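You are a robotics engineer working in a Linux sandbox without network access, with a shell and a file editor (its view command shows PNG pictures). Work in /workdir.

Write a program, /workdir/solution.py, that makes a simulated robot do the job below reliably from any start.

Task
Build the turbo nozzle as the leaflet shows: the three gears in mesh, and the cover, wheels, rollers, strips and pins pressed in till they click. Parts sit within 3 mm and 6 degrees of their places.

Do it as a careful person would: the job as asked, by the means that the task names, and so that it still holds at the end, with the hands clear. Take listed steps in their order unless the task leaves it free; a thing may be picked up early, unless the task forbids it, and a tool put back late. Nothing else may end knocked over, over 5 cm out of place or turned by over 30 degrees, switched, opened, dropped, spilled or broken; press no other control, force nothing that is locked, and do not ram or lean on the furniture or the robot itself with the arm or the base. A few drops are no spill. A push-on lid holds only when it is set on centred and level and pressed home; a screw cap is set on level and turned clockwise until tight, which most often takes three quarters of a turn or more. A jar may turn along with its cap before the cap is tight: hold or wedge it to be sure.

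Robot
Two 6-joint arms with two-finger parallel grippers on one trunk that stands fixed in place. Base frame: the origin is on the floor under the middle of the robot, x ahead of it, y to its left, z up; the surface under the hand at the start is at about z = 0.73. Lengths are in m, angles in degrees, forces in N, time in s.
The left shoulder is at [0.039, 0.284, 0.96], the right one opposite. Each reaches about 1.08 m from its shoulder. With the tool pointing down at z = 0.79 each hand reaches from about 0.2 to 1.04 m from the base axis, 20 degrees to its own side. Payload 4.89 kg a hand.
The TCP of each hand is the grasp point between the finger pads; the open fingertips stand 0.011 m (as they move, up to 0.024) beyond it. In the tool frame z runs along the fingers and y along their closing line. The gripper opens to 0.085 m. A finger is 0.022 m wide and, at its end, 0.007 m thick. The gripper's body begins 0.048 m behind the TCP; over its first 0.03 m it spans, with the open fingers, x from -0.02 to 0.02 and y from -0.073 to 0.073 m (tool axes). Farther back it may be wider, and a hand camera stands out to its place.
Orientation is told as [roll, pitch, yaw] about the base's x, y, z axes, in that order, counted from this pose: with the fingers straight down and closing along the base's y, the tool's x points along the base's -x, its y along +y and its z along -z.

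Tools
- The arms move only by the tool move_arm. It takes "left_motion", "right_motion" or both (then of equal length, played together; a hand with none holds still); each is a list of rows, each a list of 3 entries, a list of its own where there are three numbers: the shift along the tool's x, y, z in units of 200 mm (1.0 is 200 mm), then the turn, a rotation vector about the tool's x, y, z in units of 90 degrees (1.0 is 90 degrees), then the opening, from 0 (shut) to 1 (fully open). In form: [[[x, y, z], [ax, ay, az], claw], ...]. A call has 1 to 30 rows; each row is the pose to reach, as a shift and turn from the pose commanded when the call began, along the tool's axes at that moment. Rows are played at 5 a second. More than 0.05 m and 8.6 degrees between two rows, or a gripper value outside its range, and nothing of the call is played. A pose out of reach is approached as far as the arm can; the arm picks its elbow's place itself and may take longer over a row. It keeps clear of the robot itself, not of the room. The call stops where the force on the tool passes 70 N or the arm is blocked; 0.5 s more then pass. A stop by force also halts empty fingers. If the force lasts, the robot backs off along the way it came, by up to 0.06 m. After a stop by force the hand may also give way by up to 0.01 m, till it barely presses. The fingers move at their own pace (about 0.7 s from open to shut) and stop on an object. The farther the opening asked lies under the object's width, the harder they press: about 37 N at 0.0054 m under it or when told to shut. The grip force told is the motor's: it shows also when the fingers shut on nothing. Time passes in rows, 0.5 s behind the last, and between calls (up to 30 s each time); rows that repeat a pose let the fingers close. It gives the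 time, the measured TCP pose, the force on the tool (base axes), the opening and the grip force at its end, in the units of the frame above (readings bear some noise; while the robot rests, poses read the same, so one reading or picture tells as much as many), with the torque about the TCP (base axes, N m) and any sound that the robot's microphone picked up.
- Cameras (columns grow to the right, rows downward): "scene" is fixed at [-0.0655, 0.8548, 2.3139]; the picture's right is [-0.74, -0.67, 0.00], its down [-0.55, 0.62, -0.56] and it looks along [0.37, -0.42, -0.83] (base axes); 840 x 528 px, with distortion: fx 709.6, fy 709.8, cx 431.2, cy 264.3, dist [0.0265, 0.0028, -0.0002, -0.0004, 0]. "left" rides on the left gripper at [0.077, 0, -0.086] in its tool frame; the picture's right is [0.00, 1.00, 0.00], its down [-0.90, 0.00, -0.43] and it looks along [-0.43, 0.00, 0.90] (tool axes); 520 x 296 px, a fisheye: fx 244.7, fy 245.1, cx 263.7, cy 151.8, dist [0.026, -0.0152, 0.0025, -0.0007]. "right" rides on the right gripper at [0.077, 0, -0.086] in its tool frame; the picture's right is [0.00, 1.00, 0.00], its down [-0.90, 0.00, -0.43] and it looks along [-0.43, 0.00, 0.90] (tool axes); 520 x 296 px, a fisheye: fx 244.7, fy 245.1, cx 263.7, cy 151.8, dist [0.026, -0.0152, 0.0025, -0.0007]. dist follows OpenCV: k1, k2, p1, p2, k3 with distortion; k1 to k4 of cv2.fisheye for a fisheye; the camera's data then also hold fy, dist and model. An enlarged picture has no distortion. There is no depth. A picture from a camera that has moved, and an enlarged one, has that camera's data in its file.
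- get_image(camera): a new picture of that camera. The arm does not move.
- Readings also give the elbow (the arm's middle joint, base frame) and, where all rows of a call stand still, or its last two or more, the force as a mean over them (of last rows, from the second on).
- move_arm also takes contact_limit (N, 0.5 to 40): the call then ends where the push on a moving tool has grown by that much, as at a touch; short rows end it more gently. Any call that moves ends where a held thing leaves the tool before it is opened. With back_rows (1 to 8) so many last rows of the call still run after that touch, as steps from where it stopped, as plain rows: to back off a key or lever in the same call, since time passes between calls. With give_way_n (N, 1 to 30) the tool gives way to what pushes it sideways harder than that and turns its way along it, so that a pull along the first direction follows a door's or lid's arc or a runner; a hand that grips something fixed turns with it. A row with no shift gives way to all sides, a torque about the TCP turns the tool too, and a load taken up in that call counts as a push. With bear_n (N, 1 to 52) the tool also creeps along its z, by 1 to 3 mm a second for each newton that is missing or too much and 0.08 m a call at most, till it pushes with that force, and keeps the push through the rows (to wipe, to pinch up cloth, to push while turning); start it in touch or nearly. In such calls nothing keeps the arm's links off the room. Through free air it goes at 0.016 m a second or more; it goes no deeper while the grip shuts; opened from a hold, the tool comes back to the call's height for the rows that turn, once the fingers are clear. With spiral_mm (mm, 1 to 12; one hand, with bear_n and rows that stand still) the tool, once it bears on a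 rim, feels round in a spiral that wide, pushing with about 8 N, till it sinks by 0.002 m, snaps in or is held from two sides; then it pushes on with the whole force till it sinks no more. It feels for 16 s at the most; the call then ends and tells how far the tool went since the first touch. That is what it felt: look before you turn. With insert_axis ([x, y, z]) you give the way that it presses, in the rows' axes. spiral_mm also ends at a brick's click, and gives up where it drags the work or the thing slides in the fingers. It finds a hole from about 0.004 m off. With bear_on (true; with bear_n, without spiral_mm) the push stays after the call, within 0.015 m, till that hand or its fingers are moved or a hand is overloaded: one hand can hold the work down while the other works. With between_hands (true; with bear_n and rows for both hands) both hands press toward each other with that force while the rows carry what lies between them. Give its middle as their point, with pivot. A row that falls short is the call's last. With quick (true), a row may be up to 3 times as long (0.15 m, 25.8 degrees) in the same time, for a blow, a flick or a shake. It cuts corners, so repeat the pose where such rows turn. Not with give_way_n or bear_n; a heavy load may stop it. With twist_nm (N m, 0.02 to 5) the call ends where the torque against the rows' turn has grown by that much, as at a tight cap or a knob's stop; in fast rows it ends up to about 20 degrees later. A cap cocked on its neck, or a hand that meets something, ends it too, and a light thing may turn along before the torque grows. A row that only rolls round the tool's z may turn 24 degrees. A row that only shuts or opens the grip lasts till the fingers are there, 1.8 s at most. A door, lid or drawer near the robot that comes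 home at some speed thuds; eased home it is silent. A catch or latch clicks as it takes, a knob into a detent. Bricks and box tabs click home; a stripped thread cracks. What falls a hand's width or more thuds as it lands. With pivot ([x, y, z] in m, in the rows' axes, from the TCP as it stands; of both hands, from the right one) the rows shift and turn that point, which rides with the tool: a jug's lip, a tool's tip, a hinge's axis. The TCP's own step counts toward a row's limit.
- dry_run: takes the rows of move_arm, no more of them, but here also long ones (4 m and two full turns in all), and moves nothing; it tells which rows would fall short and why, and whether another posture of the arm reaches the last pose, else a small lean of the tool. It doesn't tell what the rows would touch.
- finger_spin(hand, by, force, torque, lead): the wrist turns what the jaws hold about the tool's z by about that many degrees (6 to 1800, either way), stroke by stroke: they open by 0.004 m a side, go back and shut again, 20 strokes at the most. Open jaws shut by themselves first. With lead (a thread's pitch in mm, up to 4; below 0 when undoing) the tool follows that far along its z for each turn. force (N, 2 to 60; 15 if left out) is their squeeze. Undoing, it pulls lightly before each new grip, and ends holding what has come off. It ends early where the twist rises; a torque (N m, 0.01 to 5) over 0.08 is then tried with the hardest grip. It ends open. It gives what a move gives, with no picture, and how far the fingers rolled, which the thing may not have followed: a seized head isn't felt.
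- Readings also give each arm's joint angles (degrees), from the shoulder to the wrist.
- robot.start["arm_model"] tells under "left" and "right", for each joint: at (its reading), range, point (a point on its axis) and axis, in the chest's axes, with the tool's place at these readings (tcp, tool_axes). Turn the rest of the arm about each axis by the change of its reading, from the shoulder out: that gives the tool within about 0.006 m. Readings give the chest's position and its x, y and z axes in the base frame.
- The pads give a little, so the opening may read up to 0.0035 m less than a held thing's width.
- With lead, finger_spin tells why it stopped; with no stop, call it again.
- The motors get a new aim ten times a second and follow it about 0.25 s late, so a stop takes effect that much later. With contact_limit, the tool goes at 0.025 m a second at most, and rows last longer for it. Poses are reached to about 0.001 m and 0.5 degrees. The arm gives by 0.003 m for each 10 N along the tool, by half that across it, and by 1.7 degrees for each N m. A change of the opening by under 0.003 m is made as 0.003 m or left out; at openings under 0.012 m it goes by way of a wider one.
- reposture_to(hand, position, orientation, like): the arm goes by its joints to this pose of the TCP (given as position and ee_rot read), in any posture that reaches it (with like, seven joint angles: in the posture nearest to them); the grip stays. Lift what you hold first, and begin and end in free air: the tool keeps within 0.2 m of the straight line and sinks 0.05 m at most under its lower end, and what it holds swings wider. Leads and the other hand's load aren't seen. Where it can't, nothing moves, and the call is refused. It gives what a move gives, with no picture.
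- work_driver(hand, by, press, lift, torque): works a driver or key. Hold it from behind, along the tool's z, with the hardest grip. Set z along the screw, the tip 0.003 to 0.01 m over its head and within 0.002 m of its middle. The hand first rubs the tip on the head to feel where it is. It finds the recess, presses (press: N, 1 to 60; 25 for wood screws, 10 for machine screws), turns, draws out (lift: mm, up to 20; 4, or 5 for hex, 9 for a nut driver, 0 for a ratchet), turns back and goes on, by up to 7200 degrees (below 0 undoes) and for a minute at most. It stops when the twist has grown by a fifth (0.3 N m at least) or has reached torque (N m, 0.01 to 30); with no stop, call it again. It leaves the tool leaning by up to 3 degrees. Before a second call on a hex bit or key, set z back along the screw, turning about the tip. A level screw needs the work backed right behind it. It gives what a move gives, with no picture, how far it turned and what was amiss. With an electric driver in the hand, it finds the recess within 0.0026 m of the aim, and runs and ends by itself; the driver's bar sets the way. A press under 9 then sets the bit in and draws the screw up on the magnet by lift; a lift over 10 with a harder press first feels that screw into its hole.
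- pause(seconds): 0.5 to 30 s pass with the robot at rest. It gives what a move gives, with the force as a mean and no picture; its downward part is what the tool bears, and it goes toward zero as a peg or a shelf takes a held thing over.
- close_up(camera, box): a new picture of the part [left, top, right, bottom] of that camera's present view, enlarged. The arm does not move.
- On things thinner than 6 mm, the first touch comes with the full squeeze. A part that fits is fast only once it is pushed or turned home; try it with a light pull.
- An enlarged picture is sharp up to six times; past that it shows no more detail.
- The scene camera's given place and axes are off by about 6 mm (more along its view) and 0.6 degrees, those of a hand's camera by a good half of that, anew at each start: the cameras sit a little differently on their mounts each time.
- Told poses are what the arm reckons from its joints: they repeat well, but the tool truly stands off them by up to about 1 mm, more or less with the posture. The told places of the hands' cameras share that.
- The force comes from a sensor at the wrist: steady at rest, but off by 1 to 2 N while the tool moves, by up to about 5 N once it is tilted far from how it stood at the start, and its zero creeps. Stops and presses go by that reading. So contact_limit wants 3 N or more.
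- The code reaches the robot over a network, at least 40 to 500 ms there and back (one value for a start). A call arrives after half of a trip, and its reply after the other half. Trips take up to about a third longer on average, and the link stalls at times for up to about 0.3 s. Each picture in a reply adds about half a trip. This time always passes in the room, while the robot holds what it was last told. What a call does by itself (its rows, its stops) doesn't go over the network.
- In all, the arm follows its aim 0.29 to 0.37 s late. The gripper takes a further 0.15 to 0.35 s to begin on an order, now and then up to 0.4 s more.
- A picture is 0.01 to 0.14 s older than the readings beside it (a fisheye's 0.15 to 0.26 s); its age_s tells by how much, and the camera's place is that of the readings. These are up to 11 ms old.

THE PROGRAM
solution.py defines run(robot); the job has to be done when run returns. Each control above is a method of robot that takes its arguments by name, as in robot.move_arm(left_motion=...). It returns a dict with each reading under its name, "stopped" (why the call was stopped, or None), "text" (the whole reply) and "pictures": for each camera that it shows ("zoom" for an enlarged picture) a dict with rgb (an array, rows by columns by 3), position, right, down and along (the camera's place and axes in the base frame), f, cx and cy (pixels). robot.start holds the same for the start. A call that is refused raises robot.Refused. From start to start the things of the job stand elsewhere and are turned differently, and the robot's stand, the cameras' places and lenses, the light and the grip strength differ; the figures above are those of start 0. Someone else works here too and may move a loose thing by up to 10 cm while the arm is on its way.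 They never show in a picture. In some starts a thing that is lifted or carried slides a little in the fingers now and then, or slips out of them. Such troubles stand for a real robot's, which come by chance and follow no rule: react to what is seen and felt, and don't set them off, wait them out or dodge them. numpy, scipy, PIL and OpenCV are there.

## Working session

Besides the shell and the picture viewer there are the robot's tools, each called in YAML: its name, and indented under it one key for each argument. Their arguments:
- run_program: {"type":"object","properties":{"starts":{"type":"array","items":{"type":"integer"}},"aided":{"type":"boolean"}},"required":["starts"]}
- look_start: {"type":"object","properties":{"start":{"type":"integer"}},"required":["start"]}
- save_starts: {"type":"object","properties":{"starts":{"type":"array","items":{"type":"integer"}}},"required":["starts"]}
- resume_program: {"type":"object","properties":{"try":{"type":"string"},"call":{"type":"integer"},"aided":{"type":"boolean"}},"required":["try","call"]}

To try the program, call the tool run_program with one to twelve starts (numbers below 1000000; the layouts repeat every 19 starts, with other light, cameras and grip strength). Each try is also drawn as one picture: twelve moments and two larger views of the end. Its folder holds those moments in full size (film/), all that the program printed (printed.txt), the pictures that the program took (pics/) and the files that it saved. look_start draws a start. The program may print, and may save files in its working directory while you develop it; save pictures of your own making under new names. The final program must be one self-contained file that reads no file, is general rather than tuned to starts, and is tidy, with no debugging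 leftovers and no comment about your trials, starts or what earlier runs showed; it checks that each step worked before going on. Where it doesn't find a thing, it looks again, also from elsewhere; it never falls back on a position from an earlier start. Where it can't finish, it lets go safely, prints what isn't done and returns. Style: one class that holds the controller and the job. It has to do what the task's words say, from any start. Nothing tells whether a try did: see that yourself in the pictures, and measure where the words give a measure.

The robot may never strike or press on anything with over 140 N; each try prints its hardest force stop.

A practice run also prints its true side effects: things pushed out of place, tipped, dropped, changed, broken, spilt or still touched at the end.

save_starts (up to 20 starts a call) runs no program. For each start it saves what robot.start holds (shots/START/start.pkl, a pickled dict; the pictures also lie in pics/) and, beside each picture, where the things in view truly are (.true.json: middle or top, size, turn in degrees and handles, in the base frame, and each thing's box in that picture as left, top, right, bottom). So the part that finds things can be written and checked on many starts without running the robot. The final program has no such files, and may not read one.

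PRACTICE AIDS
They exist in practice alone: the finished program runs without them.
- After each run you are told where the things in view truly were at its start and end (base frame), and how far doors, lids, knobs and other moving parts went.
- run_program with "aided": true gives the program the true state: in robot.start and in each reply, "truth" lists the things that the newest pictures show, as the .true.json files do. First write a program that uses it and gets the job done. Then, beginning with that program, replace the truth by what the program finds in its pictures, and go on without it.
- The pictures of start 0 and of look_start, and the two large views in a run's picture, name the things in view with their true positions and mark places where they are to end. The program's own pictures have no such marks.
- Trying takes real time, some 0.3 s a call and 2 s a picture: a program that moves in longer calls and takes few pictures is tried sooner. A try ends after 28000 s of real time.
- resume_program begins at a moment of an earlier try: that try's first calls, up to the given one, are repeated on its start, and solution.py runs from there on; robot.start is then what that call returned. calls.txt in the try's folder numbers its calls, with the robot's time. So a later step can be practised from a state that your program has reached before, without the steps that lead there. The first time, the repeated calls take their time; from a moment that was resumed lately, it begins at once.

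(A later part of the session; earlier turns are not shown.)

View /workdir/pics/m.png

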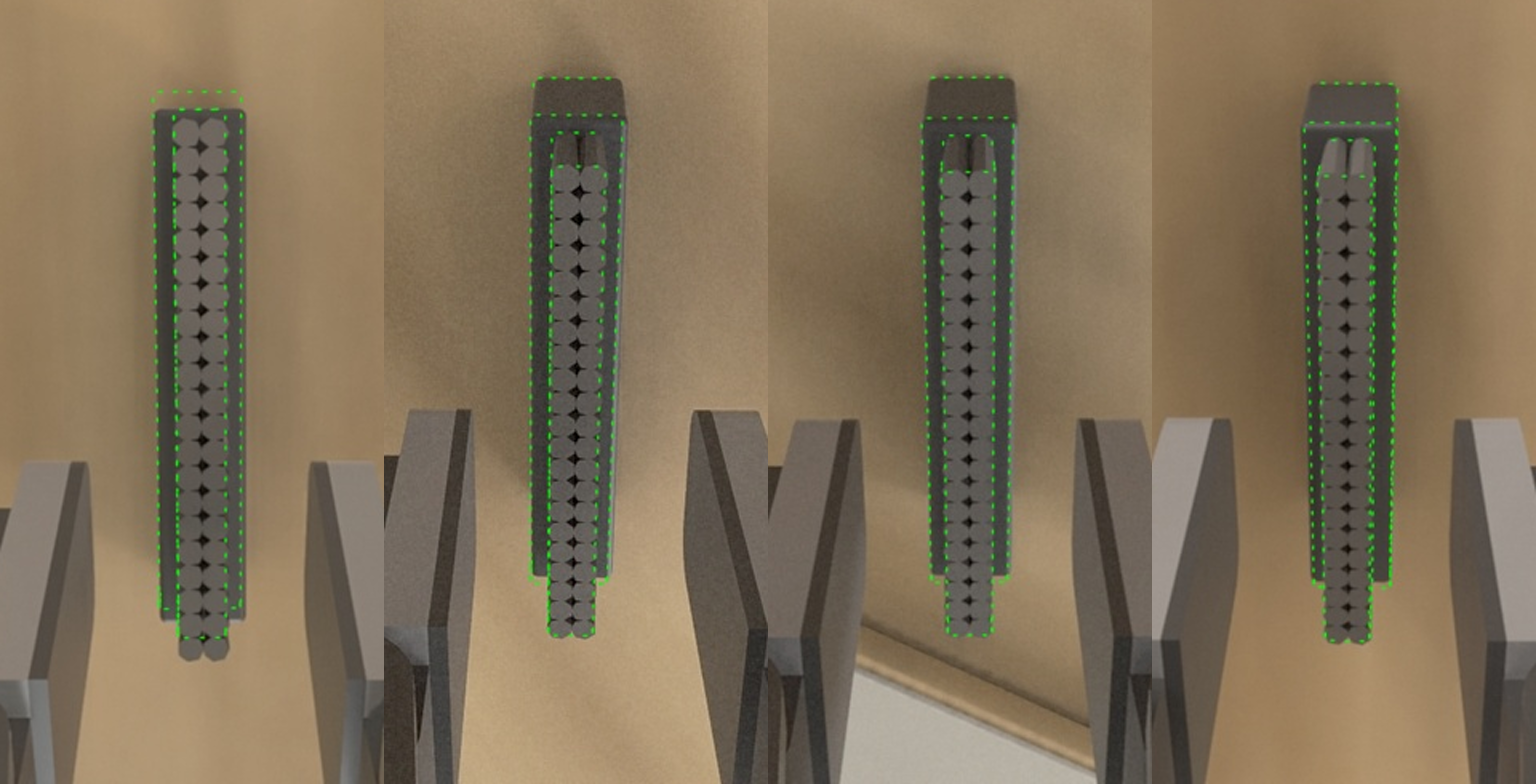

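```bash
cd /workdir; wc -l dev/*.py | tail -40; cat dev/g_ctl.py
```

```text
    55 dev/devctl.py
    24 dev/devtools.py
   281 dev/e_find.py
     4 dev/ed.py
   246 dev/f_plan.py
   576 dev/g_ctl.py
    59 dev/h_dbg.py
    36 dev/hmodel.py
    10 dev/lg.py
    40 dev/lib.py
    15 dev/lib2.py
    20 dev/mont.py
    49 dev/pfit.py
    26 dev/pmodel.py
    11 dev/sheet.py
    12 dev/t1.py
    17 dev/t10.py
     9 dev/t11.py
    12 dev/t12.py
     9 dev/t13.py
    14 dev/t14.py
    15 dev/t15.py
    23 dev/t16.py
    30 dev/t17.py
    11 dev/t18.py
    15 dev/t19.py
    15 dev/t2.py
    18 dev/t20.py
    17 dev/t21.py
    23 dev/t3.py
    30 dev/t4.py
    35 dev/t5.py
    60 dev/t6.py
    45 dev/t7.py
    21 dev/t8.py
    17 dev/t9.py
    51 dev/tri.py
    27 dev/x1.py
     3 dev/x2.py
  2805 total


# ---------------------------------------------------------------- the controller and the job

SAFE_LEVEL, WORK_AREA = 66.0, (620, 0, 742)
PUSHES = (8, 14, 20, 26, 32, 38)
SURVEY, SECOND_SURVEY = [(200, 130), (200, 400), (-70, 400), (-70, 130)], [(60, 260), (-200, 110), (-200, 380), (300, 380), (60, 500)]
RIVALS = {'bearing block': 'idler gear', 'idler gear': 'bearing block', 'bristle strip': 'wheel', 'wheel': 'bristle strip'}


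class NozzleBuilder:
    """Builds the turbo nozzle. Poses are kept in the housing's frame, which each arm finds with its own camera."""

    def __init__(self, robot):
        self.robot, self.state = robot, robot.start
        chest = 1000 * np.array(robot.start['chest position'])
        self.arms = []
        for name, side in (('left', 1), ('right', -1)):
            lens = robot.start['pictures'][name]
            arm = Record(name=name, side=side, base=chest + 1000 * np.array(robot.start['arm_model'][name]['point'][0]),
                         lens=Record(f=lens['f'], centre=np.array([lens['cx'], lens['cy']]), size=lens['rgb'].shape[1::-1]),
                         frame=shift(WORK_AREA), fix=np.eye(4), grey=np.zeros(2), opening=FULL_OPENING, held=None,
                         parked=False, idle_force=0.0)
            arm.mount = inverse(self.tool(arm)) @ self.told_camera(arm, lens)
            self.arms.append(arm)
        self.leaflet = leaflet_solid((-300, 300))
        self.loose, self.built, self.leads, self.failed = [], [], [], []
        self.clicked = False

    # ------------------------------------------------------------ moving

    def tool(self, arm):
        R = Rotation.from_euler('xyz', self.state[arm.name + '_ee_rot'], degrees=True).as_matrix() @ DOWN
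        return inverse(arm.frame) @ pose(R, 1000 * np.array(self.state[arm.name + '_position']))

    def width(self, arm):
        return 1000 * self.state[arm.name + '_gripper_width']

    def force(self, arm):
        return np.array(self.state.get(arm.name + '_mean force', self.state[arm.name + '_contact_force']))

    def play(self, arm, poses, **options):
        """Move through poses; False if something stopped the arm."""
        for first in range(0, len(poses), 28):
            back = inverse(self.tool(arm))
            rows = [[((back @ T)[:3, 3] / 200).tolist(), (rotvec(back @ T) / 90).tolist(), arm.opening / FULL_OPENING]
                    for T in poses[first:first + 28]]
            try:
                self.state = self.robot.move_arm(**{arm.name + '_motion': rows}, **options)
            except self.robot.Refused as error:
                self.log('REFUSED', error)  #dbg
                return False
            self.log_move(arm, poses[first:first + 28][-1], options)  #dbg
            self.clicked |= bool(re.search('heard.*(snap|click)', self.state['text']))
            if self.state['stopped']:
                return False
        return True

    def glide(self, arm, goal, step=10.0, **options):
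        """A straight move in rows of at most so many mm."""
        return self.play(arm, line_of_poses(self.tool(arm), goal, step, 4.0), **options)

    def descend(self, arm, goal, step, limit):
        """Go by feel from above a pose to it, and take out the sideways error on the first few mm."""
        over = shift(0, 0, max(self.tool(arm)[2, 3] - goal[2, 3] - step, 0)) @ goal
        poses = line_of_poses(self.tool(arm), over, 1.5 * step, 4.0) + line_of_poses(over, goal, step)
        return self.play(arm, poses, contact_limit=limit)

    def bear(self, arm, newtons, rows=5, **options):
        """Push straight down with a force, which stays on afterward."""
        tool = self.tool(arm)
        return self.play(arm, [tool] * rows, bear_n=float(np.clip(newtons + arm.idle_force, 1, 52)),
                         insert_axis=(-tool[2, :3]).tolist(), **options)

    def set_jaws(self, arm, opening):
        arm.opening = float(np.clip(opening, 0, FULL_OPENING))
        self.play(arm, [self.tool(arm)] * 2)

    def raised(self, arm, T):
        """A tool pose, lifted if need be so that the hand and its load pass over everything on the table."""
        points = hand_corners(round(max(arm.opening, arm.held.width if arm.held else 0)))
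        if arm.held:
            points = np.vstack([points, carry(inverse(arm.held.grip), arm.held.kind.model.corners)])
        return shift(0, 0, max(0.0, SAFE_LEVEL - carry(T, points)[:, 2].min())) @ T

    def route(self, arm, start, goal):
        """Closely spaced poses that lead from over one pose to over another, clear of the leaflet."""
        first, last = (posture(arm, arm.frame @ T).angles for T in (start, goal))
        ends = [self.raised(arm, T)[:3, 3] for T in (start, goal)]
        options = []
        for limit, rise in ((np.inf, 0), (150, 0), (60, 0), (150, 100), (0, 60)):
            stops = np.array([ends[0]] + [(min(end[0], limit), end[1], end[2] + rise) for end in ends] + [ends[1]])
            covered = np.r_[0, np.cumsum(np.linalg.norm(np.diff(stops, axis=0), axis=1) + 1e-3)]
            path = []
            for t in np.linspace(0, 1, int(max(np.abs(last - first).sum() / 1.2, covered[-1] / 6)) + 3):
                R = arm.frame[:3, :3].T @ tool_rotation(first + t * (last - first))
                path.append(self.raised(arm, pose(R, [np.interp(t * covered[-1], covered, c) for c in stops.T])))
            room = room_to_spare(arm, np.array(path), self.leaflet)
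            if arm.held:
                load = placed_points(np.array(path) @ inverse(arm.held.grip), arm.held.kind.model.corners[::4])
                room = np.minimum(room, depth_outside(self.leaflet, load).min(-1) - 5)
            if room.min() >= min(0, room[0], room[-1]) - 1:
                return path
            options.append((room.min(), path))
        return max(options, key=lambda option: option[0])[1]

    def travel(self, arm, goal):
        """Go up, across and, by feel, down to a pose."""
        for other in self.arms:
            if other is not arm and not other.parked:
                self.park(other)
        arm.parked = False
        return self.cross(arm, goal)

    def cross(self, arm, goal):
        start = self.tool(arm)
        path = self.route(arm, start, goal)
        rise = eased([start] + line_of_poses(start, path[0], 1.0), 25) if path[0][2, 3] > start[2, 3] + 2 else []
        if not self.play(arm, rise + eased(path) + [path[-1]]):
            return False
        if path[-1][2, 3] > goal[2, 3] + 1 and not self.glide(arm, goal, 5.0, contact_limit=6):
            return False
        arm.idle_force = self.force(arm)[2]
        return True

    def park(self, arm):
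        self.cross(arm, inverse(arm.frame) @ pose(DOWN, (430, arm.side * 480, 1080)))
        arm.parked = True

    # ------------------------------------------------------------ looking

    @staticmethod
    def told_camera(arm, picture):
        u, _, vt = np.linalg.svd(np.array([picture['right'], picture['down'], picture['along']], float).T)
        return inverse(arm.frame) @ pose(u @ vt, 1000 * np.array(picture['position']))

    def shoot(self, arm, target, radius):
        """An enlarged picture of what lies within a radius of a point."""
        tool = self.tool(arm)
        q = carry(inverse(tool @ arm.mount), np.array(target, float))
        half = np.clip(arm.lens.f * np.arctan(radius / np.linalg.norm(q)), 43, min(arm.lens.size) / 2 - 1)
        middle = arm.lens.centre + arm.lens.f * unit(q[:2]) * np.arctan2(np.hypot(*q[:2]), q[2])
        middle = np.clip(middle, half, np.array(arm.lens.size) - half)
        box_ = [int(v) for v in np.r_[middle - half, middle + half]]
        picture = self.robot.close_up(camera=arm.name, box=box_)['pictures']['zoom']
        opening = round(arm.held.width if arm.held else self.width(arm))
        hand = screen(pad_solids(opening) + linkage_solids(opening)[:4])
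        camera = tool @ arm.fix @ inverse(tool) @ self.told_camera(arm, picture)
        view = make_view(picture['rgb'], picture['f'], (picture['cx'], picture['cy']), camera, [(hand, tool, 0.5)])
        view.tool, view.opening = tool, self.width(arm)
        self.log_view(arm, view)  #dbg
        return view

    def painted(self, arm, view, inside=False):
        """Mark in a view the paints of whatever is not the leaflet, the hand, a built-in part or, unless its inside
        is searched, the housing."""
        view.screens += [(thing.kind.model, thing.T, 0.0) for thing in self.built] + [(HOUSING, np.eye(4), 0.0)]
        pixels = small_pixels(view)
        sheet = hidden(screen([self.leaflet]), on_level(view, pixels[1::3, 1::3], TABLE_LEVEL).reshape(-1, 3), view.camera[:3, 3])
        blocked = cv2.resize(sheet.reshape(pixels[1::3, 1::3].shape[:2]).astype(np.uint8), pixels.shape[1::-1],
                             interpolation=cv2.INTER_NEAREST)
        for model, T, _ in view.screens[:-1] if inside else view.screens:
            blocked |= stencil(view, model.solids, T)
        return paint_view(view, arm.grey, grown(blocked, 2) > 0)

    def viewpoints(self, arm, target, distance, slants, offsets=(0,)):
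        """Tool poses, side by side, from which the camera sees a point; empty if the arm can't get there."""
        for heading in (0, -arm.side * 30, arm.side * 30):
            for slant in slants:
                R = spin(Z, heading) @ spin(Y, 12 - slant) @ DOWN
                T = pose(R, np.array(target) - distance * R @ spin(Y, -12) @ Z - R @ arm.mount[:3, 3])
                poses = np.array([self.raised(arm, T @ shift(0, offset, 0)) for offset in offsets])
                if room_to_spare(arm, poses, self.leaflet).min() > 0:
                    return list(poses)
        return []

    def look(self, arm, target, distance, radius, slants, offsets=(0,)):
        views = []
        for T in self.viewpoints(arm, target, distance, slants, offsets):
            self.travel(arm, T)
            views.append(self.shoot(arm, target, radius))
        return views

    def calibrate(self, arm):
        """Find how the camera truly sits on the hand, from pictures of the fingertips."""
        for spot in ((-20, 400), (60, 300), (120, 400)):
            for T in self.viewpoints(arm, (spot[0], arm.side * spot[1], 0), 440, (0, 10, 20, 30)):
                self.travel(arm, T)
            views = []
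            for opening, radius in ((25, 34), (50, 45), (85, 62)):
                self.set_jaws(arm, opening)
                view = self.shoot(arm, self.tool(arm)[:3, 3], radius)
                view.camera = inverse(view.tool) @ view.camera
                view.screens = [(screen(linkage_solids(opening)), np.eye(4), 0.0)]
                views.append(view)
            T, share = camera_offset(views)
            self.log('pads', arm.name, difference(np.eye(4), T), share)  #dbg
            if share > 0.55:
                arm.fix, arm.mount = inverse(T), inverse(T) @ arm.mount
                return True
        return False

    def find_housing(self, arm):
        """Set the arm's frame on the housing and learn the board's grey."""
        for spot in ((30, 0, 0), (30, 200, 0), (30, -200, 0), (-100, 0, 0), (160, 0, 0)):
            for top in self.look(arm, spot, 470, 260, (0, 10, 20)):
                fingers = grown(stencil(top, top.screens[0][0].solids, top.tool), 3) > 0
                fits = [refine(HOUSING, slide(HOUSING, T, top, 25), [top], (5, 3, 2, 1), (10, 10, 3, 0.3, 0.3, 10))
                        for T in dark_tray(top, fingers, 0.0)]
                rough = max(fits, key=lambda fit: fit.share, default=None)
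                if rough is None or rough.share < 0.35:
                    continue
                views = self.look(arm, carry(rough.T, np.array([20.0, 0, 20])), 260, 100, (10, 20, 30), (-60, 60))
                fit = refine(HOUSING, rough.T, views + [top], (3, 2, 1, 0.6, 0.4))
                self.log('housing', arm.name, difference(np.eye(4), arm.frame @ fit.T), fit.share)  #dbg
                if views and fit.share > 0.4:
                    T = pose(spin(Z, rotvec(fit.T)[2]), fit.T[:3, 3])
                    floor = carry(inverse(T), on_level(top, small_pixels(top), T[2, 3]))
                    bare = on_board(floor, -8) & ((np.abs(floor[..., 1]) > 160) | (floor[..., 0] > 115)) & ~fingers
                    arm.grey, arm.frame = np.median(tints(top)[bare], 0)[:2], arm.frame @ T
                    return True
        return False

    def scan(self, arm, spot, kinds, find_leaflet=False, inside=False):
        """Look for loose parts of some kinds around a spot."""
        for view in self.look(arm, (*spot, 0), 460, 178, (0, 10, 20, 30, 40) if spot[0] < 100 else (15, 25, 35, 45)):
            end = leaflet_end(view, arm.grey, arm.side) if find_leaflet else None
            if end is not None:
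                self.leaflet = leaflet_solid(sorted((end, end - arm.side * LEAFLET_WIDTH)))
            found = search(self.painted(arm, view, inside), kinds)
            self.log('scan', np.array(spot), [(t.kind.name, t.T[:3, 3].round().tolist(), round(t.score, 2)) for t in found], 'pic', self.n)  #dbg
            self.note(found)

    def note(self, findings):
        """Merge findings into the list of loose parts; of two in one place the better stays."""
        kept = []
        for thing in sorted(self.loose + findings, key=lambda thing: -thing.score - thing.close):
            if not any(overlap(thing, other) and not (thing.close and other.close) for other in kept):
                kept.append(thing)
        self.loose = kept

    def survey(self, arm):
        for x, y in SURVEY:
            self.scan(arm, (x, arm.side * y), KINDS.values(), find_leaflet=(x, y) == SURVEY[0])

    def hunt(self, kind):
        """Look for a missing part: where it was last known, in the housing, and then all over."""
        spots = [(spot, False) for spot in self.leads[::-1]] + [((20, 0), True)]
        spots += [((x, side * y), False) for x, y in SURVEY + SECOND_SURVEY for side in (1, -1)]
        self.leads = []
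        for spot, inside in spots:
            self.scan(self.arm_for(spot), spot, [kind], inside=inside)
            if self.wanted(kind):
                return True
        return False

    def wanted(self, kind):
        """The likeliest loose parts of a kind, as many as are still to be built in."""
< truncated lines 300-326 >
...er.kind.name, '->', beside.kind.name, beside.T[:3, 3], beside.score)  #dbg
                if beside.score > LIKELY + 0.15 and not overlap(beside, found):
                    self.forget(other)
                    self.note([beside])
        self.note([found])
        return found

    @staticmethod
    def recognise(thing, views):
        kind, pixel = thing.kind, project(views[0], carry(thing.T, thing.kind.middle))
        found = identify(kind, views, pixel, 12 + kind.radius / 6)
        if found.score < SURE and kind.name in RIVALS:
            found = best_of([found, identify(KINDS[RIVALS[kind.name]], views, pixel, 15)])
        return found

    def in_the_way(self):
        """The loose parts to reckon with: the likeliest of each kind, and whatever else showed clearly."""
        likeliest = [thing for kind in KINDS.values() for thing in self.wanted(kind)]
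        return [thing for thing in self.loose if thing.score > SURE or any(thing is other for other in likeliest)]

    # ------------------------------------------------------------ planning

    def scene(self, without=None):
        """Everything that the hand has to keep clear of."""
        placed = [(HOUSING.solids, np.eye(4), 0.0), (HOLDERS.solids, np.eye(4), 0.2)]
        placed += [(thing.kind.model.solids, thing.T, thing.kind.fringe) for thing in self.built]
        return placed + [(thing.kind.model.solids, thing.T, thing.kind.fringe + (0.3 if thing.close else 1.5))
                         for thing in self.in_the_way() if thing is not without]

    def plan(self, arm, thing, place=None):
        """How to take a part to a place or, if no grip suits both ends, to a spot where it can be taken anew."""
        kind, placed = thing.kind, self.scene(thing)
        source = site_of(look_alikes(kind, thing.T), placed, self.leaflet, True, failed=self.failed)
        if place is not None:
            site = site_of(look_alikes(kind, place), placed, self.leaflet, False, failed=self.failed)
            plan = plan_transfer(arm, kind, source, site, 13)
            if plan:
                plan.final, plan.site = True, site
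                return plan
        for spot in free_spots(self.scene(), self.leaflet, thing.T[:3, 3], arm.side):
            plan = plan_transfer(arm, kind, source, set_down_site(kind, spot, placed, self.leaflet))
            if plan:
                plan.final = False
                return plan
        return None

    # ------------------------------------------------------------ handling

    def pick(self, arm, thing, plan):
        """Take a part as planned, after a last look at it from just before the grip."""
        kind = thing.kind
        arm.opening = plan.take.opening
        if not self.travel(arm, plan.take.tool @ shift(0, 0, -HOVER)):
            self.failed.append(plan.take.tool)
            return False
        view = self.shoot(arm, carry(plan.take.part, kind.middle), min(kind.radius + 15, 75))
        view.screens.append((HOUSING, np.eye(4), 0.0))
        fit = relocate(kind.model, plan.take.part, view, belief((1.2, 1.2, 0.5, 1.5, 1.5, 2.0)), (2, 4))
        self.log('before grip', difference(plan.take.part, fit.T), fit.share, fit.total)  #dbg
        self.log_fit(view, [(kind.model, fit.T)], 'pregrip')  #dbg
        if fit.share < 0.35:
            return False
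        goal = fit.T @ plan.grip
        way = line_of_poses(goal @ shift(0, 0, 4 - HOVER), goal, 3.5)
        if not self.play(arm, way + [goal], contact_limit=5) and np.linalg.norm(difference(goal, self.tool(arm))[:3]) > 1.5:
            self.failed.append(plan.take.tool)
            self.glide(arm, goal @ shift(0, 0, -HOVER))
            return False
        self.set_jaws(arm, 0)
        self.log('gripped', plan.width, self.width(arm), self.state[arm.name + '_grasp_force'], self.force(arm), difference(goal, self.tool(arm)))  #dbg
        arm.held = Record(kind=kind, grip=inverse(fit.T) @ self.tool(arm), width=plan.width, taken=goal)
        if not self.holding(arm):
            self.failed.append(plan.take.tool)
            self.let_go(arm, plan.take.opening)
            return False
        self.forget(thing)
        self.glide(arm, shift(0, 0, 18) @ self.tool(arm), 5.0)
        return True

    def holding(self, arm):
        return arm.held is not None and -4.0 < self.width(arm) - arm.held.width < 2.0

    def let_go(self, arm, opening):
        arm.opening, arm.held, tool = opening, None, self.tool(arm)
        self.play(arm, [tool] * 2 + [tool @ shift(0, 0, -back * HOVER) for back in (0.06, 0.2, 0.45, 0.75, 1)])

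    def see_held(self, arm, view):
        """Measure how the part sits between the fingers, and return its pose; None if it doesn't show there."""
        held, axes = arm.held, view.tool[:3, :3]
        expected = view.tool @ inverse(held.grip)
        turns = [angle * axes[:, 1] for angle in (-28, -14, 14, 28)]
        fit = relocate(held.kind.model, expected, view, belief((1.5, 0.4, 0.7, 1, 6, 1), axes), (3, 12), turns)
        self.log('in hand', np.kron(np.eye(2), axes).T @ difference(expected, fit.T), fit.share, fit.total, 'pic', self.n)  #dbg
        if fit.share < 0.4:
            self.log_fit(view, [(held.kind.model, fit.T)], 'lost')  #dbg
            return None
        held.grip = inverse(fit.T) @ view.tool
        return fit.T

    def aim(self, arm, plan):
        """From over its place, the pose for the held part and that for the tool; None if the hold won't do."""
        kind = arm.held.kind
        view = self.shoot(arm, carry(plan.put.part, kind.middle) + 0.5 * HOVER * Z, np.clip(kind.radius + 25, 50, 90))
        seen = self.see_held(arm, view)
        if seen is None:
            return None
        view.screens += [(kind.model, seen, 1.0)] + [(thing.kind.model, thing.T, -0.9) for thing in self.built]
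        frame = relocate(HOUSING, np.eye(4), view, belief((1.3, 1.3, 0.6, 0.1, 0.1, 0.25)), (1.5, 3.5))
        self.log('housing here', difference(shift(plan.put.part[:3, 3]), frame.T @ shift(plan.put.part[:3, 3])), frame.share, frame.total)  #dbg
        self.log_fit(view, [(HOUSING, frame.T), (kind.model, seen)], 'align')  #dbg
        target = rolled_like(kind, plan.put.part, seen)
        if not clear_at(arm, plan.site, target @ arm.held.grip, arm.held.width):
            self.log('NOT CLEAR with this hold')  #dbg
            return None
        return frame.T @ target, frame.T @ target @ arm.held.grip

    def lower(self, arm, goal, feel):
        """Lower the held part toward its place, if need be feeling round for it; True if it has gone in."""
        def height():
            return self.tool(arm)[2, 3] - goal[2, 3]

        kind = arm.held.kind
        self.clicked = False
        if self.descend(arm, shift(0, 0, 17) @ goal, 4.0, 5):
            self.descend(arm, shift(0, 0, -2) @ goal, 2.0, 5)
        self.log('touch', difference(goal, self.tool(arm)), self.force(arm) - arm.idle_force * Z)  #dbg
        if height() > kind.entered and self.holding(arm):
            self.bear(arm, 9, **({'spiral_mm': 4} if feel else {}))
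            self.log('   leaned', difference(goal, self.tool(arm)), self.force(arm) - arm.idle_force * Z, self.state['text'].split('\n')[-1][:200] if feel else '')  #dbg
            self.bear(arm, 1, 3)
        return self.holding(arm) and (self.clicked or height() < kind.entered)

    def push_home(self, arm, goal):
        """Push ever harder till the click is heard, and ease off again."""
        for newtons in PUSHES:
            if not self.clicked:
                self.bear(arm, newtons)
                self.log('   push', newtons, difference(goal, self.tool(arm)), self.force(arm) - arm.idle_force * Z)  #dbg
        self.bear(arm, 1)
        self.log('   eased', difference(goal, self.tool(arm)), self.force(arm) - arm.idle_force * Z)  #dbg

    def press(self, arm, kind, target):
        """Press on the top of a part that stands in its place, with the fingers shut."""
        top = (*target[:2, 3], carry(target, kind.model.corners)[:, 2].max())
        goal = pose(DOWN, top) @ shift(0, 0, -fingertip(0))
        arm.opening = 0.0
        if self.travel(arm, shift(0, 0, 18) @ goal):
            self.descend(arm, shift(0, 0, -3) @ goal, 2.0, 4)
            self.log('fingers touch', difference(goal, self.tool(arm)))  #dbg
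            self.push_home(arm, goal)
            self.glide(arm, shift(0, 0, HOVER) @ goal)

    def sits(self, arm, kind, target):
        """Whether a picture shows the part where it should be."""
        view = self.shoot(arm, carry(target, kind.middle), np.clip(kind.radius + 25, 50, 90))
        view.screens += [(HOUSING, np.eye(4), -0.9)] + [(thing.kind.model, thing.T, 0.0) for thing in self.built]
        fit = relocate(kind.model, target, view, belief((0.7, 0.7, 3, 3, 3, 2)), (2, 6))
        self.log('seated', difference(target, fit.T), fit.share, fit.total, 'clicked' if self.clicked else '', 'pic', self.n)  #dbg
        self.log_fit(view, [(kind.model, fit.T)], 'seated')  #dbg
        return fit

    def insert(self, arm, plan):
        """Build in the held part. On failure it is still held, or else noted as lying in the housing."""
        kind, hover = arm.held.kind, shift(0, 0, HOVER) @ plan.put.tool
        if not (self.travel(arm, hover) and self.holding(arm)):
            return False
        for attempt in range(3):
            aim = self.aim(arm, plan)
            if aim is None:
                return False
            target, goal = aim
            if self.lower(arm, goal, attempt > 0 or kind.name == 'lock pin'):
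                break
            self.glide(arm, shift(0, 0, goal[2, 3] + HOVER - self.tool(arm)[2, 3]) @ self.tool(arm), 5.0)
        else:
            self.failed.append(plan.put.tool)
            return False
        if kind.clicks:
            self.push_home(arm, goal)
        self.let_go(arm, plan.put.opening)
        fit = self.sits(arm, kind, target)
        if kind.clicks and not self.clicked:
            self.press(arm, kind, target)
            fit = self.sits(arm, kind, target)
        return True

    def set_down(self, arm, target, opening):
        """Put the held part down in a pose."""
        kind = arm.held.kind
        if not (self.travel(arm, shift(0, 0, 14) @ target @ arm.held.grip) and self.holding(arm)):
            return
        view = self.shoot(arm, carry(self.tool(arm) @ inverse(arm.held.grip), kind.middle), min(kind.radius + 15, 75))
        seen = self.see_held(arm, view)
        target = target if seen is None else rolled_like(kind, target, seen)
        self.log_fit(view, [(kind.model, target if seen is None else seen)], 'setdown')  #dbg
        self.descend(arm, shift(0, 0, -4) @ target @ arm.held.grip, 1.5, 3)
        self.log('touch', difference(target @ arm.held.grip, self.tool(arm)), self.force(arm) - arm.idle_force * Z)  #dbg
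        self.let_go(arm, opening)
        self.note([Record(kind=kind, T=target, score=2.0, close=True)])

    def free_hand(self, arm):
        """Lay aside a part that can't go where it should, or note where it left the fingers."""
        self.set_jaws(arm, 0)
        if self.holding(arm):
            held = arm.held
            R = (held.taken @ inverse(held.grip))[:3, :3]
            targets = [resting_pose(held.kind, R, spot) for spot in free_spots(self.scene(), self.leaflet, held.taken[:3, 3], arm.side)]
            target = max(targets, key=lambda T: min(room_to_spare(arm, (T @ held.grip)[None], self.leaflet)[0], 10))
            self.log('LAY ASIDE', target[:3, 3])  #dbg
            self.set_down(arm, target, min(held.width + 10, FULL_OPENING))
        if arm.held:
            self.log('LOST', arm.held.kind.name, self.tool(arm)[:3, 3], self.width(arm))  #dbg
            self.leads += [arm.held.taken[:2, 3], self.tool(arm)[:2, 3]]
            self.let_go(arm, min(arm.held.width + 10, FULL_OPENING))

    def transfer(self, thing, plan):
        """Carry out a plan; True if it has built the part in."""
        arm, done = plan.arm, False
        self.log_plan(plan)  #dbg
        if self.pick(arm, thing, plan):
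            if plan.final:
                done = self.insert(arm, plan)
            else:
                self.set_down(arm, plan.put.part, plan.put.opening)
        if arm.held:
            self.free_hand(arm)
        return done

    # ------------------------------------------------------------ the job

    def make_room(self, arm, thing):
        """Move away a neighbour that keeps the fingers from a part."""
        others = [other for other in self.in_the_way() if other is not thing and gap_between(other, thing) < 25]
        for other in sorted(others, key=lambda other: gap_between(other, thing)):
            other = self.inspect(arm, other)
            plan = other and self.plan(arm, other)
            if plan:
                self.transfer(other, plan)
                return True
        return False

    def build_in(self, kind, place):
        for attempt in range(10):
            if not self.wanted(kind) and not self.hunt(kind):
                return False
            guess = self.wanted(kind)[0]
            arm = self.arm_for(guess.T[:3, 3])
            thing = self.inspect(arm, guess)
            if thing is None or thing.kind is not kind:
                self.leads.append(guess.T[:2, 3])
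                continue
            plan = self.plan(arm, thing, place)
            if plan is None and abs(thing.T[1, 3]) < 200:
                plan = self.plan(self.arm_for(-thing.T[:3, 3]), thing, place)
            if plan is None:
                self.log('plan NONE')  #dbg
                thing.score = LIKELY
                self.make_room(arm, thing)
            elif self.transfer(thing, plan):
                return True
        return False

    def prepare(self):
        """Each arm checks its camera, finds the housing and looks over its side of the table."""
        for arm in self.arms[::-1]:
            if not (self.calibrate(arm) and self.find_housing(arm)):
                return False
            self.survey(arm)
        return True

    def run(self):
        steps = [(kind, place) for kind in KINDS.values() for place in kind.places]
        steps = self.pick_steps(steps)  #dbg
        if self.prepare():
            for kind, place in steps[len(self.built):]:
                self.checkpoint(kind)  #dbg
                if not self.build_in(kind, place):
                    break
                self.built.append(Record(kind=kind, T=place))
                self.failed = []
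        self.checkpoint(None)  #dbg
        for arm in self.arms:
            if not arm.parked:
                self.park(arm)
        missing = [kind.name for kind, _ in steps[len(self.built):]]
        print('Not built in: ' + ', '.join(missing) + '.' if missing else 'The turbo nozzle is built.')


def run(robot):
    cv2.setNumThreads(1)
    Debug(robot).run(); return  #dbg
    NozzleBuilder(robot).run()
```

```bash
cd /workdir; sed -n 228,268p dev/g_ctl.py; cat dev/h_dbg.py; cat dev/x2.py dev/build.py dev/lg.py dev/lib2.py
```

```text
            if end is not None:
                self.leaflet = leaflet_solid(sorted((end, end - arm.side * LEAFLET_WIDTH)))
            found = search(self.painted(arm, view, inside), kinds)
            self.log('scan', np.array(spot), [(t.kind.name, t.T[:3, 3].round().tolist(), round(t.score, 2)) for t in found], 'pic', self.n)  #dbg
            self.note(found)

    def note(self, findings):
        """Merge findings into the list of loose parts; of two in one place the better stays."""
        kept = []
        for thing in sorted(self.loose + findings, key=lambda thing: -thing.score - thing.close):
            if not any(overlap(thing, other) and not (thing.close and other.close) for other in kept):
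                kept.append(thing)
        self.loose = kept

    def survey(self, arm):
        for x, y in SURVEY:
            self.scan(arm, (x, arm.side * y), KINDS.values(), find_leaflet=(x, y) == SURVEY[0])

    def hunt(self, kind):
        """Look for a missing part: where it was last known, in the housing, and then all over."""
        spots = [(spot, False) for spot in self.leads[::-1]] + [((20, 0), True)]
        spots += [((x, side * y), False) for x, y in SURVEY + SECOND_SURVEY for side in (1, -1)]
        self.leads = []
        for spot, inside in spots:
            self.scan(self.arm_for(spot), spot, [kind], inside=inside)
            if self.wanted(kind):
                return True
        return False

    def wanted(self, kind):
        """The likeliest loose parts of a kind, as many as are still to be built in."""
        count = len(kind.places) - sum(thing.kind is kind for thing in self.built)
        return sorted((thing for thing in self.loose if thing.kind is kind), key=lambda thing: -thing.score)[:count]

    def forget(self, thing):
        self.loose = [other for other in self.loose if other is not thing]

    def arm_for(self, point):
        return self.arms[0] if point[1] > 0 else self.arms[1]

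    def inspect(self, arm, thing):


import os, pickle, json, time
np.set_printoptions(linewidth=200, suppress=True, precision=2)


class Counting:
    def __init__(self, robot):
        self._robot, self.calls, self.start, self.Refused = robot, 0, robot.start, robot.Refused
    def __getattr__(self, name):
        f = getattr(self._robot, name)
        def call(**kw):
            self.calls += 1
            return f(**kw)
        return call


class Debug(NozzleBuilder):
    def __init__(self, robot):
        robot = Counting(robot); self.t0 = time.time(); self.n = 0; self.was = False
        self.out = open('log.txt', 'w', buffering=1); os.makedirs('v', exist_ok=True)
        if RESUME:
            self.robot, self.state = robot, robot.start
            d = pickle.load(open(RESUME, 'rb')); robot.calls = d.pop('calls'); self.state = {**d.pop('state'), **robot.start}
            self.__dict__.update(d); self.was = True
            for t in self.loose + self.built: t.kind = KINDS[t.kind.name]
        else:
            super().__init__(robot)
    def prepare(self): return self.was or super().prepare()
    def pick_steps(self, steps): return steps
    def checkpoint(self, kind):
        d = {k: v for k, v in self.__dict__.items() if k not in ('robot', 'out', 't0', 'n', 'was')}; d['calls'] = self.robot.calls
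        pickle.dump(d, open('state%02d.pkl' % len(self.built), 'wb'))
        self.log('=== step', len(self.built), kind and kind.name, 'call', self.robot.calls, 'real %.0f cpu %.0f' % (time.time() - self.t0, time.process_time()))
    def log(self, *a):
        print('%5.0f' % self.state['time'], *['%.2f' % v if isinstance(v, (float, np.floating)) else v for v in a], file=self.out)
    def log_move(self, arm, goal, options):
        if self.state['stopped']: self.log('      stopped:', self.state['stopped'][:14 if 'contact_limit' in options else 150], options, difference(goal, self.tool(arm)))
        elif np.abs(difference(goal, self.tool(arm))).max() > 4 and abs(self.force(arm)[2]) < 6: self.log('      short', difference(goal, self.tool(arm)))
        for l in self.state['text'].split('\n'):
            if 'sound' in l.lower() or 'heard' in l.lower(): self.log('      ', l[:120])
    def log_view(self, arm, view):
        self.n += 1; view.n = self.n
        cv2.imwrite('v/%03d.png' % self.n, view.rgb[:, :, ::-1])
        pickle.dump(dict(f=view.f, centre=view.centre, camera=view.camera, tool=view.tool, opening=view.opening, grey=arm.grey, held=arm.held and (arm.held.kind.name, arm.held.grip, arm.held.width),
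                         built=[(t.kind.name, t.T) for t in self.built], leaflet=self.leaflet), open('v/%03d.pkl' % self.n, 'wb'))
    def log_fit(self, view, items, name):
        im = (255 * (view.rgb[:, :, ::-1] / 255.0) ** 0.65).astype(np.uint8).copy()
        for i, (m, T) in enumerate(items):
            p, t = visible_lines(m, T, view)
            if not len(p): continue
            for a, b in zip(*drawn_lines(view, T, p, t)):
                d = np.array([b[1], -b[0]]) * 1.2
                cv2.line(im, tuple(np.rint((a - d) * 16).astype(int)), tuple(np.rint((a + d) * 16).astype(int)), [(0, 255, 0), (255, 0, 255), (0, 0, 255)][i % 3], 1, cv2.LINE_AA, 4)
        cv2.putText(im, '%d %s' % (view.n, name), (3, 20), 0, 0.7, (0, 255, 255), 2)
        cv2.imwrite('v/%03d_%s.jpg' % (view.n, name), im); self.log('      picture', view.n, name) if False else None
    def log_plan(self, p):
        lean = lambda T: '%3.0f/%2.0f' % (np.degrees(np.arccos(min(1, -T[2, 2]))) * (1 if T[2, 0] >= -1e-3 else -1), np.degrees(np.arcsin(abs(T[2, 1]))))
        self.log('plan', 'NONE' if p is None else '%s %s c%.1f w%.0f %s>%s open %.0f %.0f to %s tip %s' % (p.arm.name, 'final' if p.final else 'VIA', p.cost, p.width, lean(p.take.tool), lean(p.put.tool), p.take.opening, p.put.opening, p.put.part[:3, 3], carry(p.grip, Z * fingertip(p.width))), 'pic', self.n)
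def pick_steps(self, steps):
    return [steps[i] for i in (5, 8, 12, 13)]
Debug.pick_steps = pick_steps
import sys,re
final='final' in sys.argv
src=''.join(open(f'/workdir/dev/{f}.py').read() for f in ('a_geo','b_models','b_parts','c_vis','d_kin','e_find','f_plan','g_ctl'))
if final:
    src=''.join(l for l in src.splitlines(True) if not l.rstrip().endswith('#dbg'))
else:
    res=[a for a in sys.argv[1:] if a.endswith('.pkl')]
    src+=f'\n\nRESUME = {res[0] if res else None!r}\n'+open('/workdir/dev/h_dbg.py').read()
    for a in sys.argv[1:]:
        if a.endswith('.py'): src+='\n\n'+open(a).read()
compile(src,'s','exec'); open('/workdir/solution.py','w').write(src); print(len(src.splitlines()),'lines')
import sys,re
# lg.py run from_step to_step [exclude regex]
run,a,b=sys.argv[1],int(sys.argv[2]),int(sys.argv[3]); ex=sys.argv[4] if len(sys.argv)>4 else 'stopped: stopped in row {|before grip|beside'
k=-1
for l in open(f'/workdir/runs/{run}/log.txt'):
    m=re.search(r'=== step (\d+)',l)
    if m: k=int(m.group(1))
    if a<=k<=b and not re.search(ex,l):
        l=re.sub(r'-?\d+\.\d\d+',lambda m:('%.1f'%float(m.group())) if abs(float(m.group()))>=1 else m.group().replace('0.','.',1),l)
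        print(re.sub(r'\s+',' ',l).replace('[ ','[').replace(' ]',']').strip()[:210])
import pickle, sys, time, json, glob, os
for f in ('a_geo','b_models','b_parts','c_vis','d_kin','e_find','f_plan','g_ctl','devtools'): exec(compile(open(f'/workdir/dev/{f}.py').read(),f,'exec'))
np.set_printoptions(linewidth=200,suppress=True,precision=2); cv2.setNumThreads(1)
def state(run,k):
    b=NozzleBuilder.__new__(NozzleBuilder); b.__dict__.update(pickle.load(open(f'/workdir/runs/{run}/state{k:02d}.pkl','rb')))
    for t in b.loose+b.built: t.kind=KINDS[t.kind.name]
    b.log=lambda *a: print(*a); b.log_fit=lambda *a: None
    return b
def view(run,n):
    d=pickle.load(open(f'/workdir/runs/{run}/v/{n:03d}.pkl','rb')); rgb=cv2.imread(f'/workdir/runs/{run}/v/{n:03d}.png')[:,:,::-1].copy()
    o=round(d['held'][2] if d['held'] else d['opening'])
    v=make_view(rgb,d['f'],d['centre'],d['camera'],[(screen(pad_solids(o)+linkage_solids(o)[:4]),d['tool'],0.5)])
    v.tool,v.opening,v.d,v.name=d['tool'],d['opening'],d,str(n); return v
def grid(ims,cols):
    ims=list(ims)+[0*ims[0]]*(-len(ims)%cols); return np.vstack([np.hstack(ims[i:i+cols]) for i in range(0,len(ims),cols)])
```

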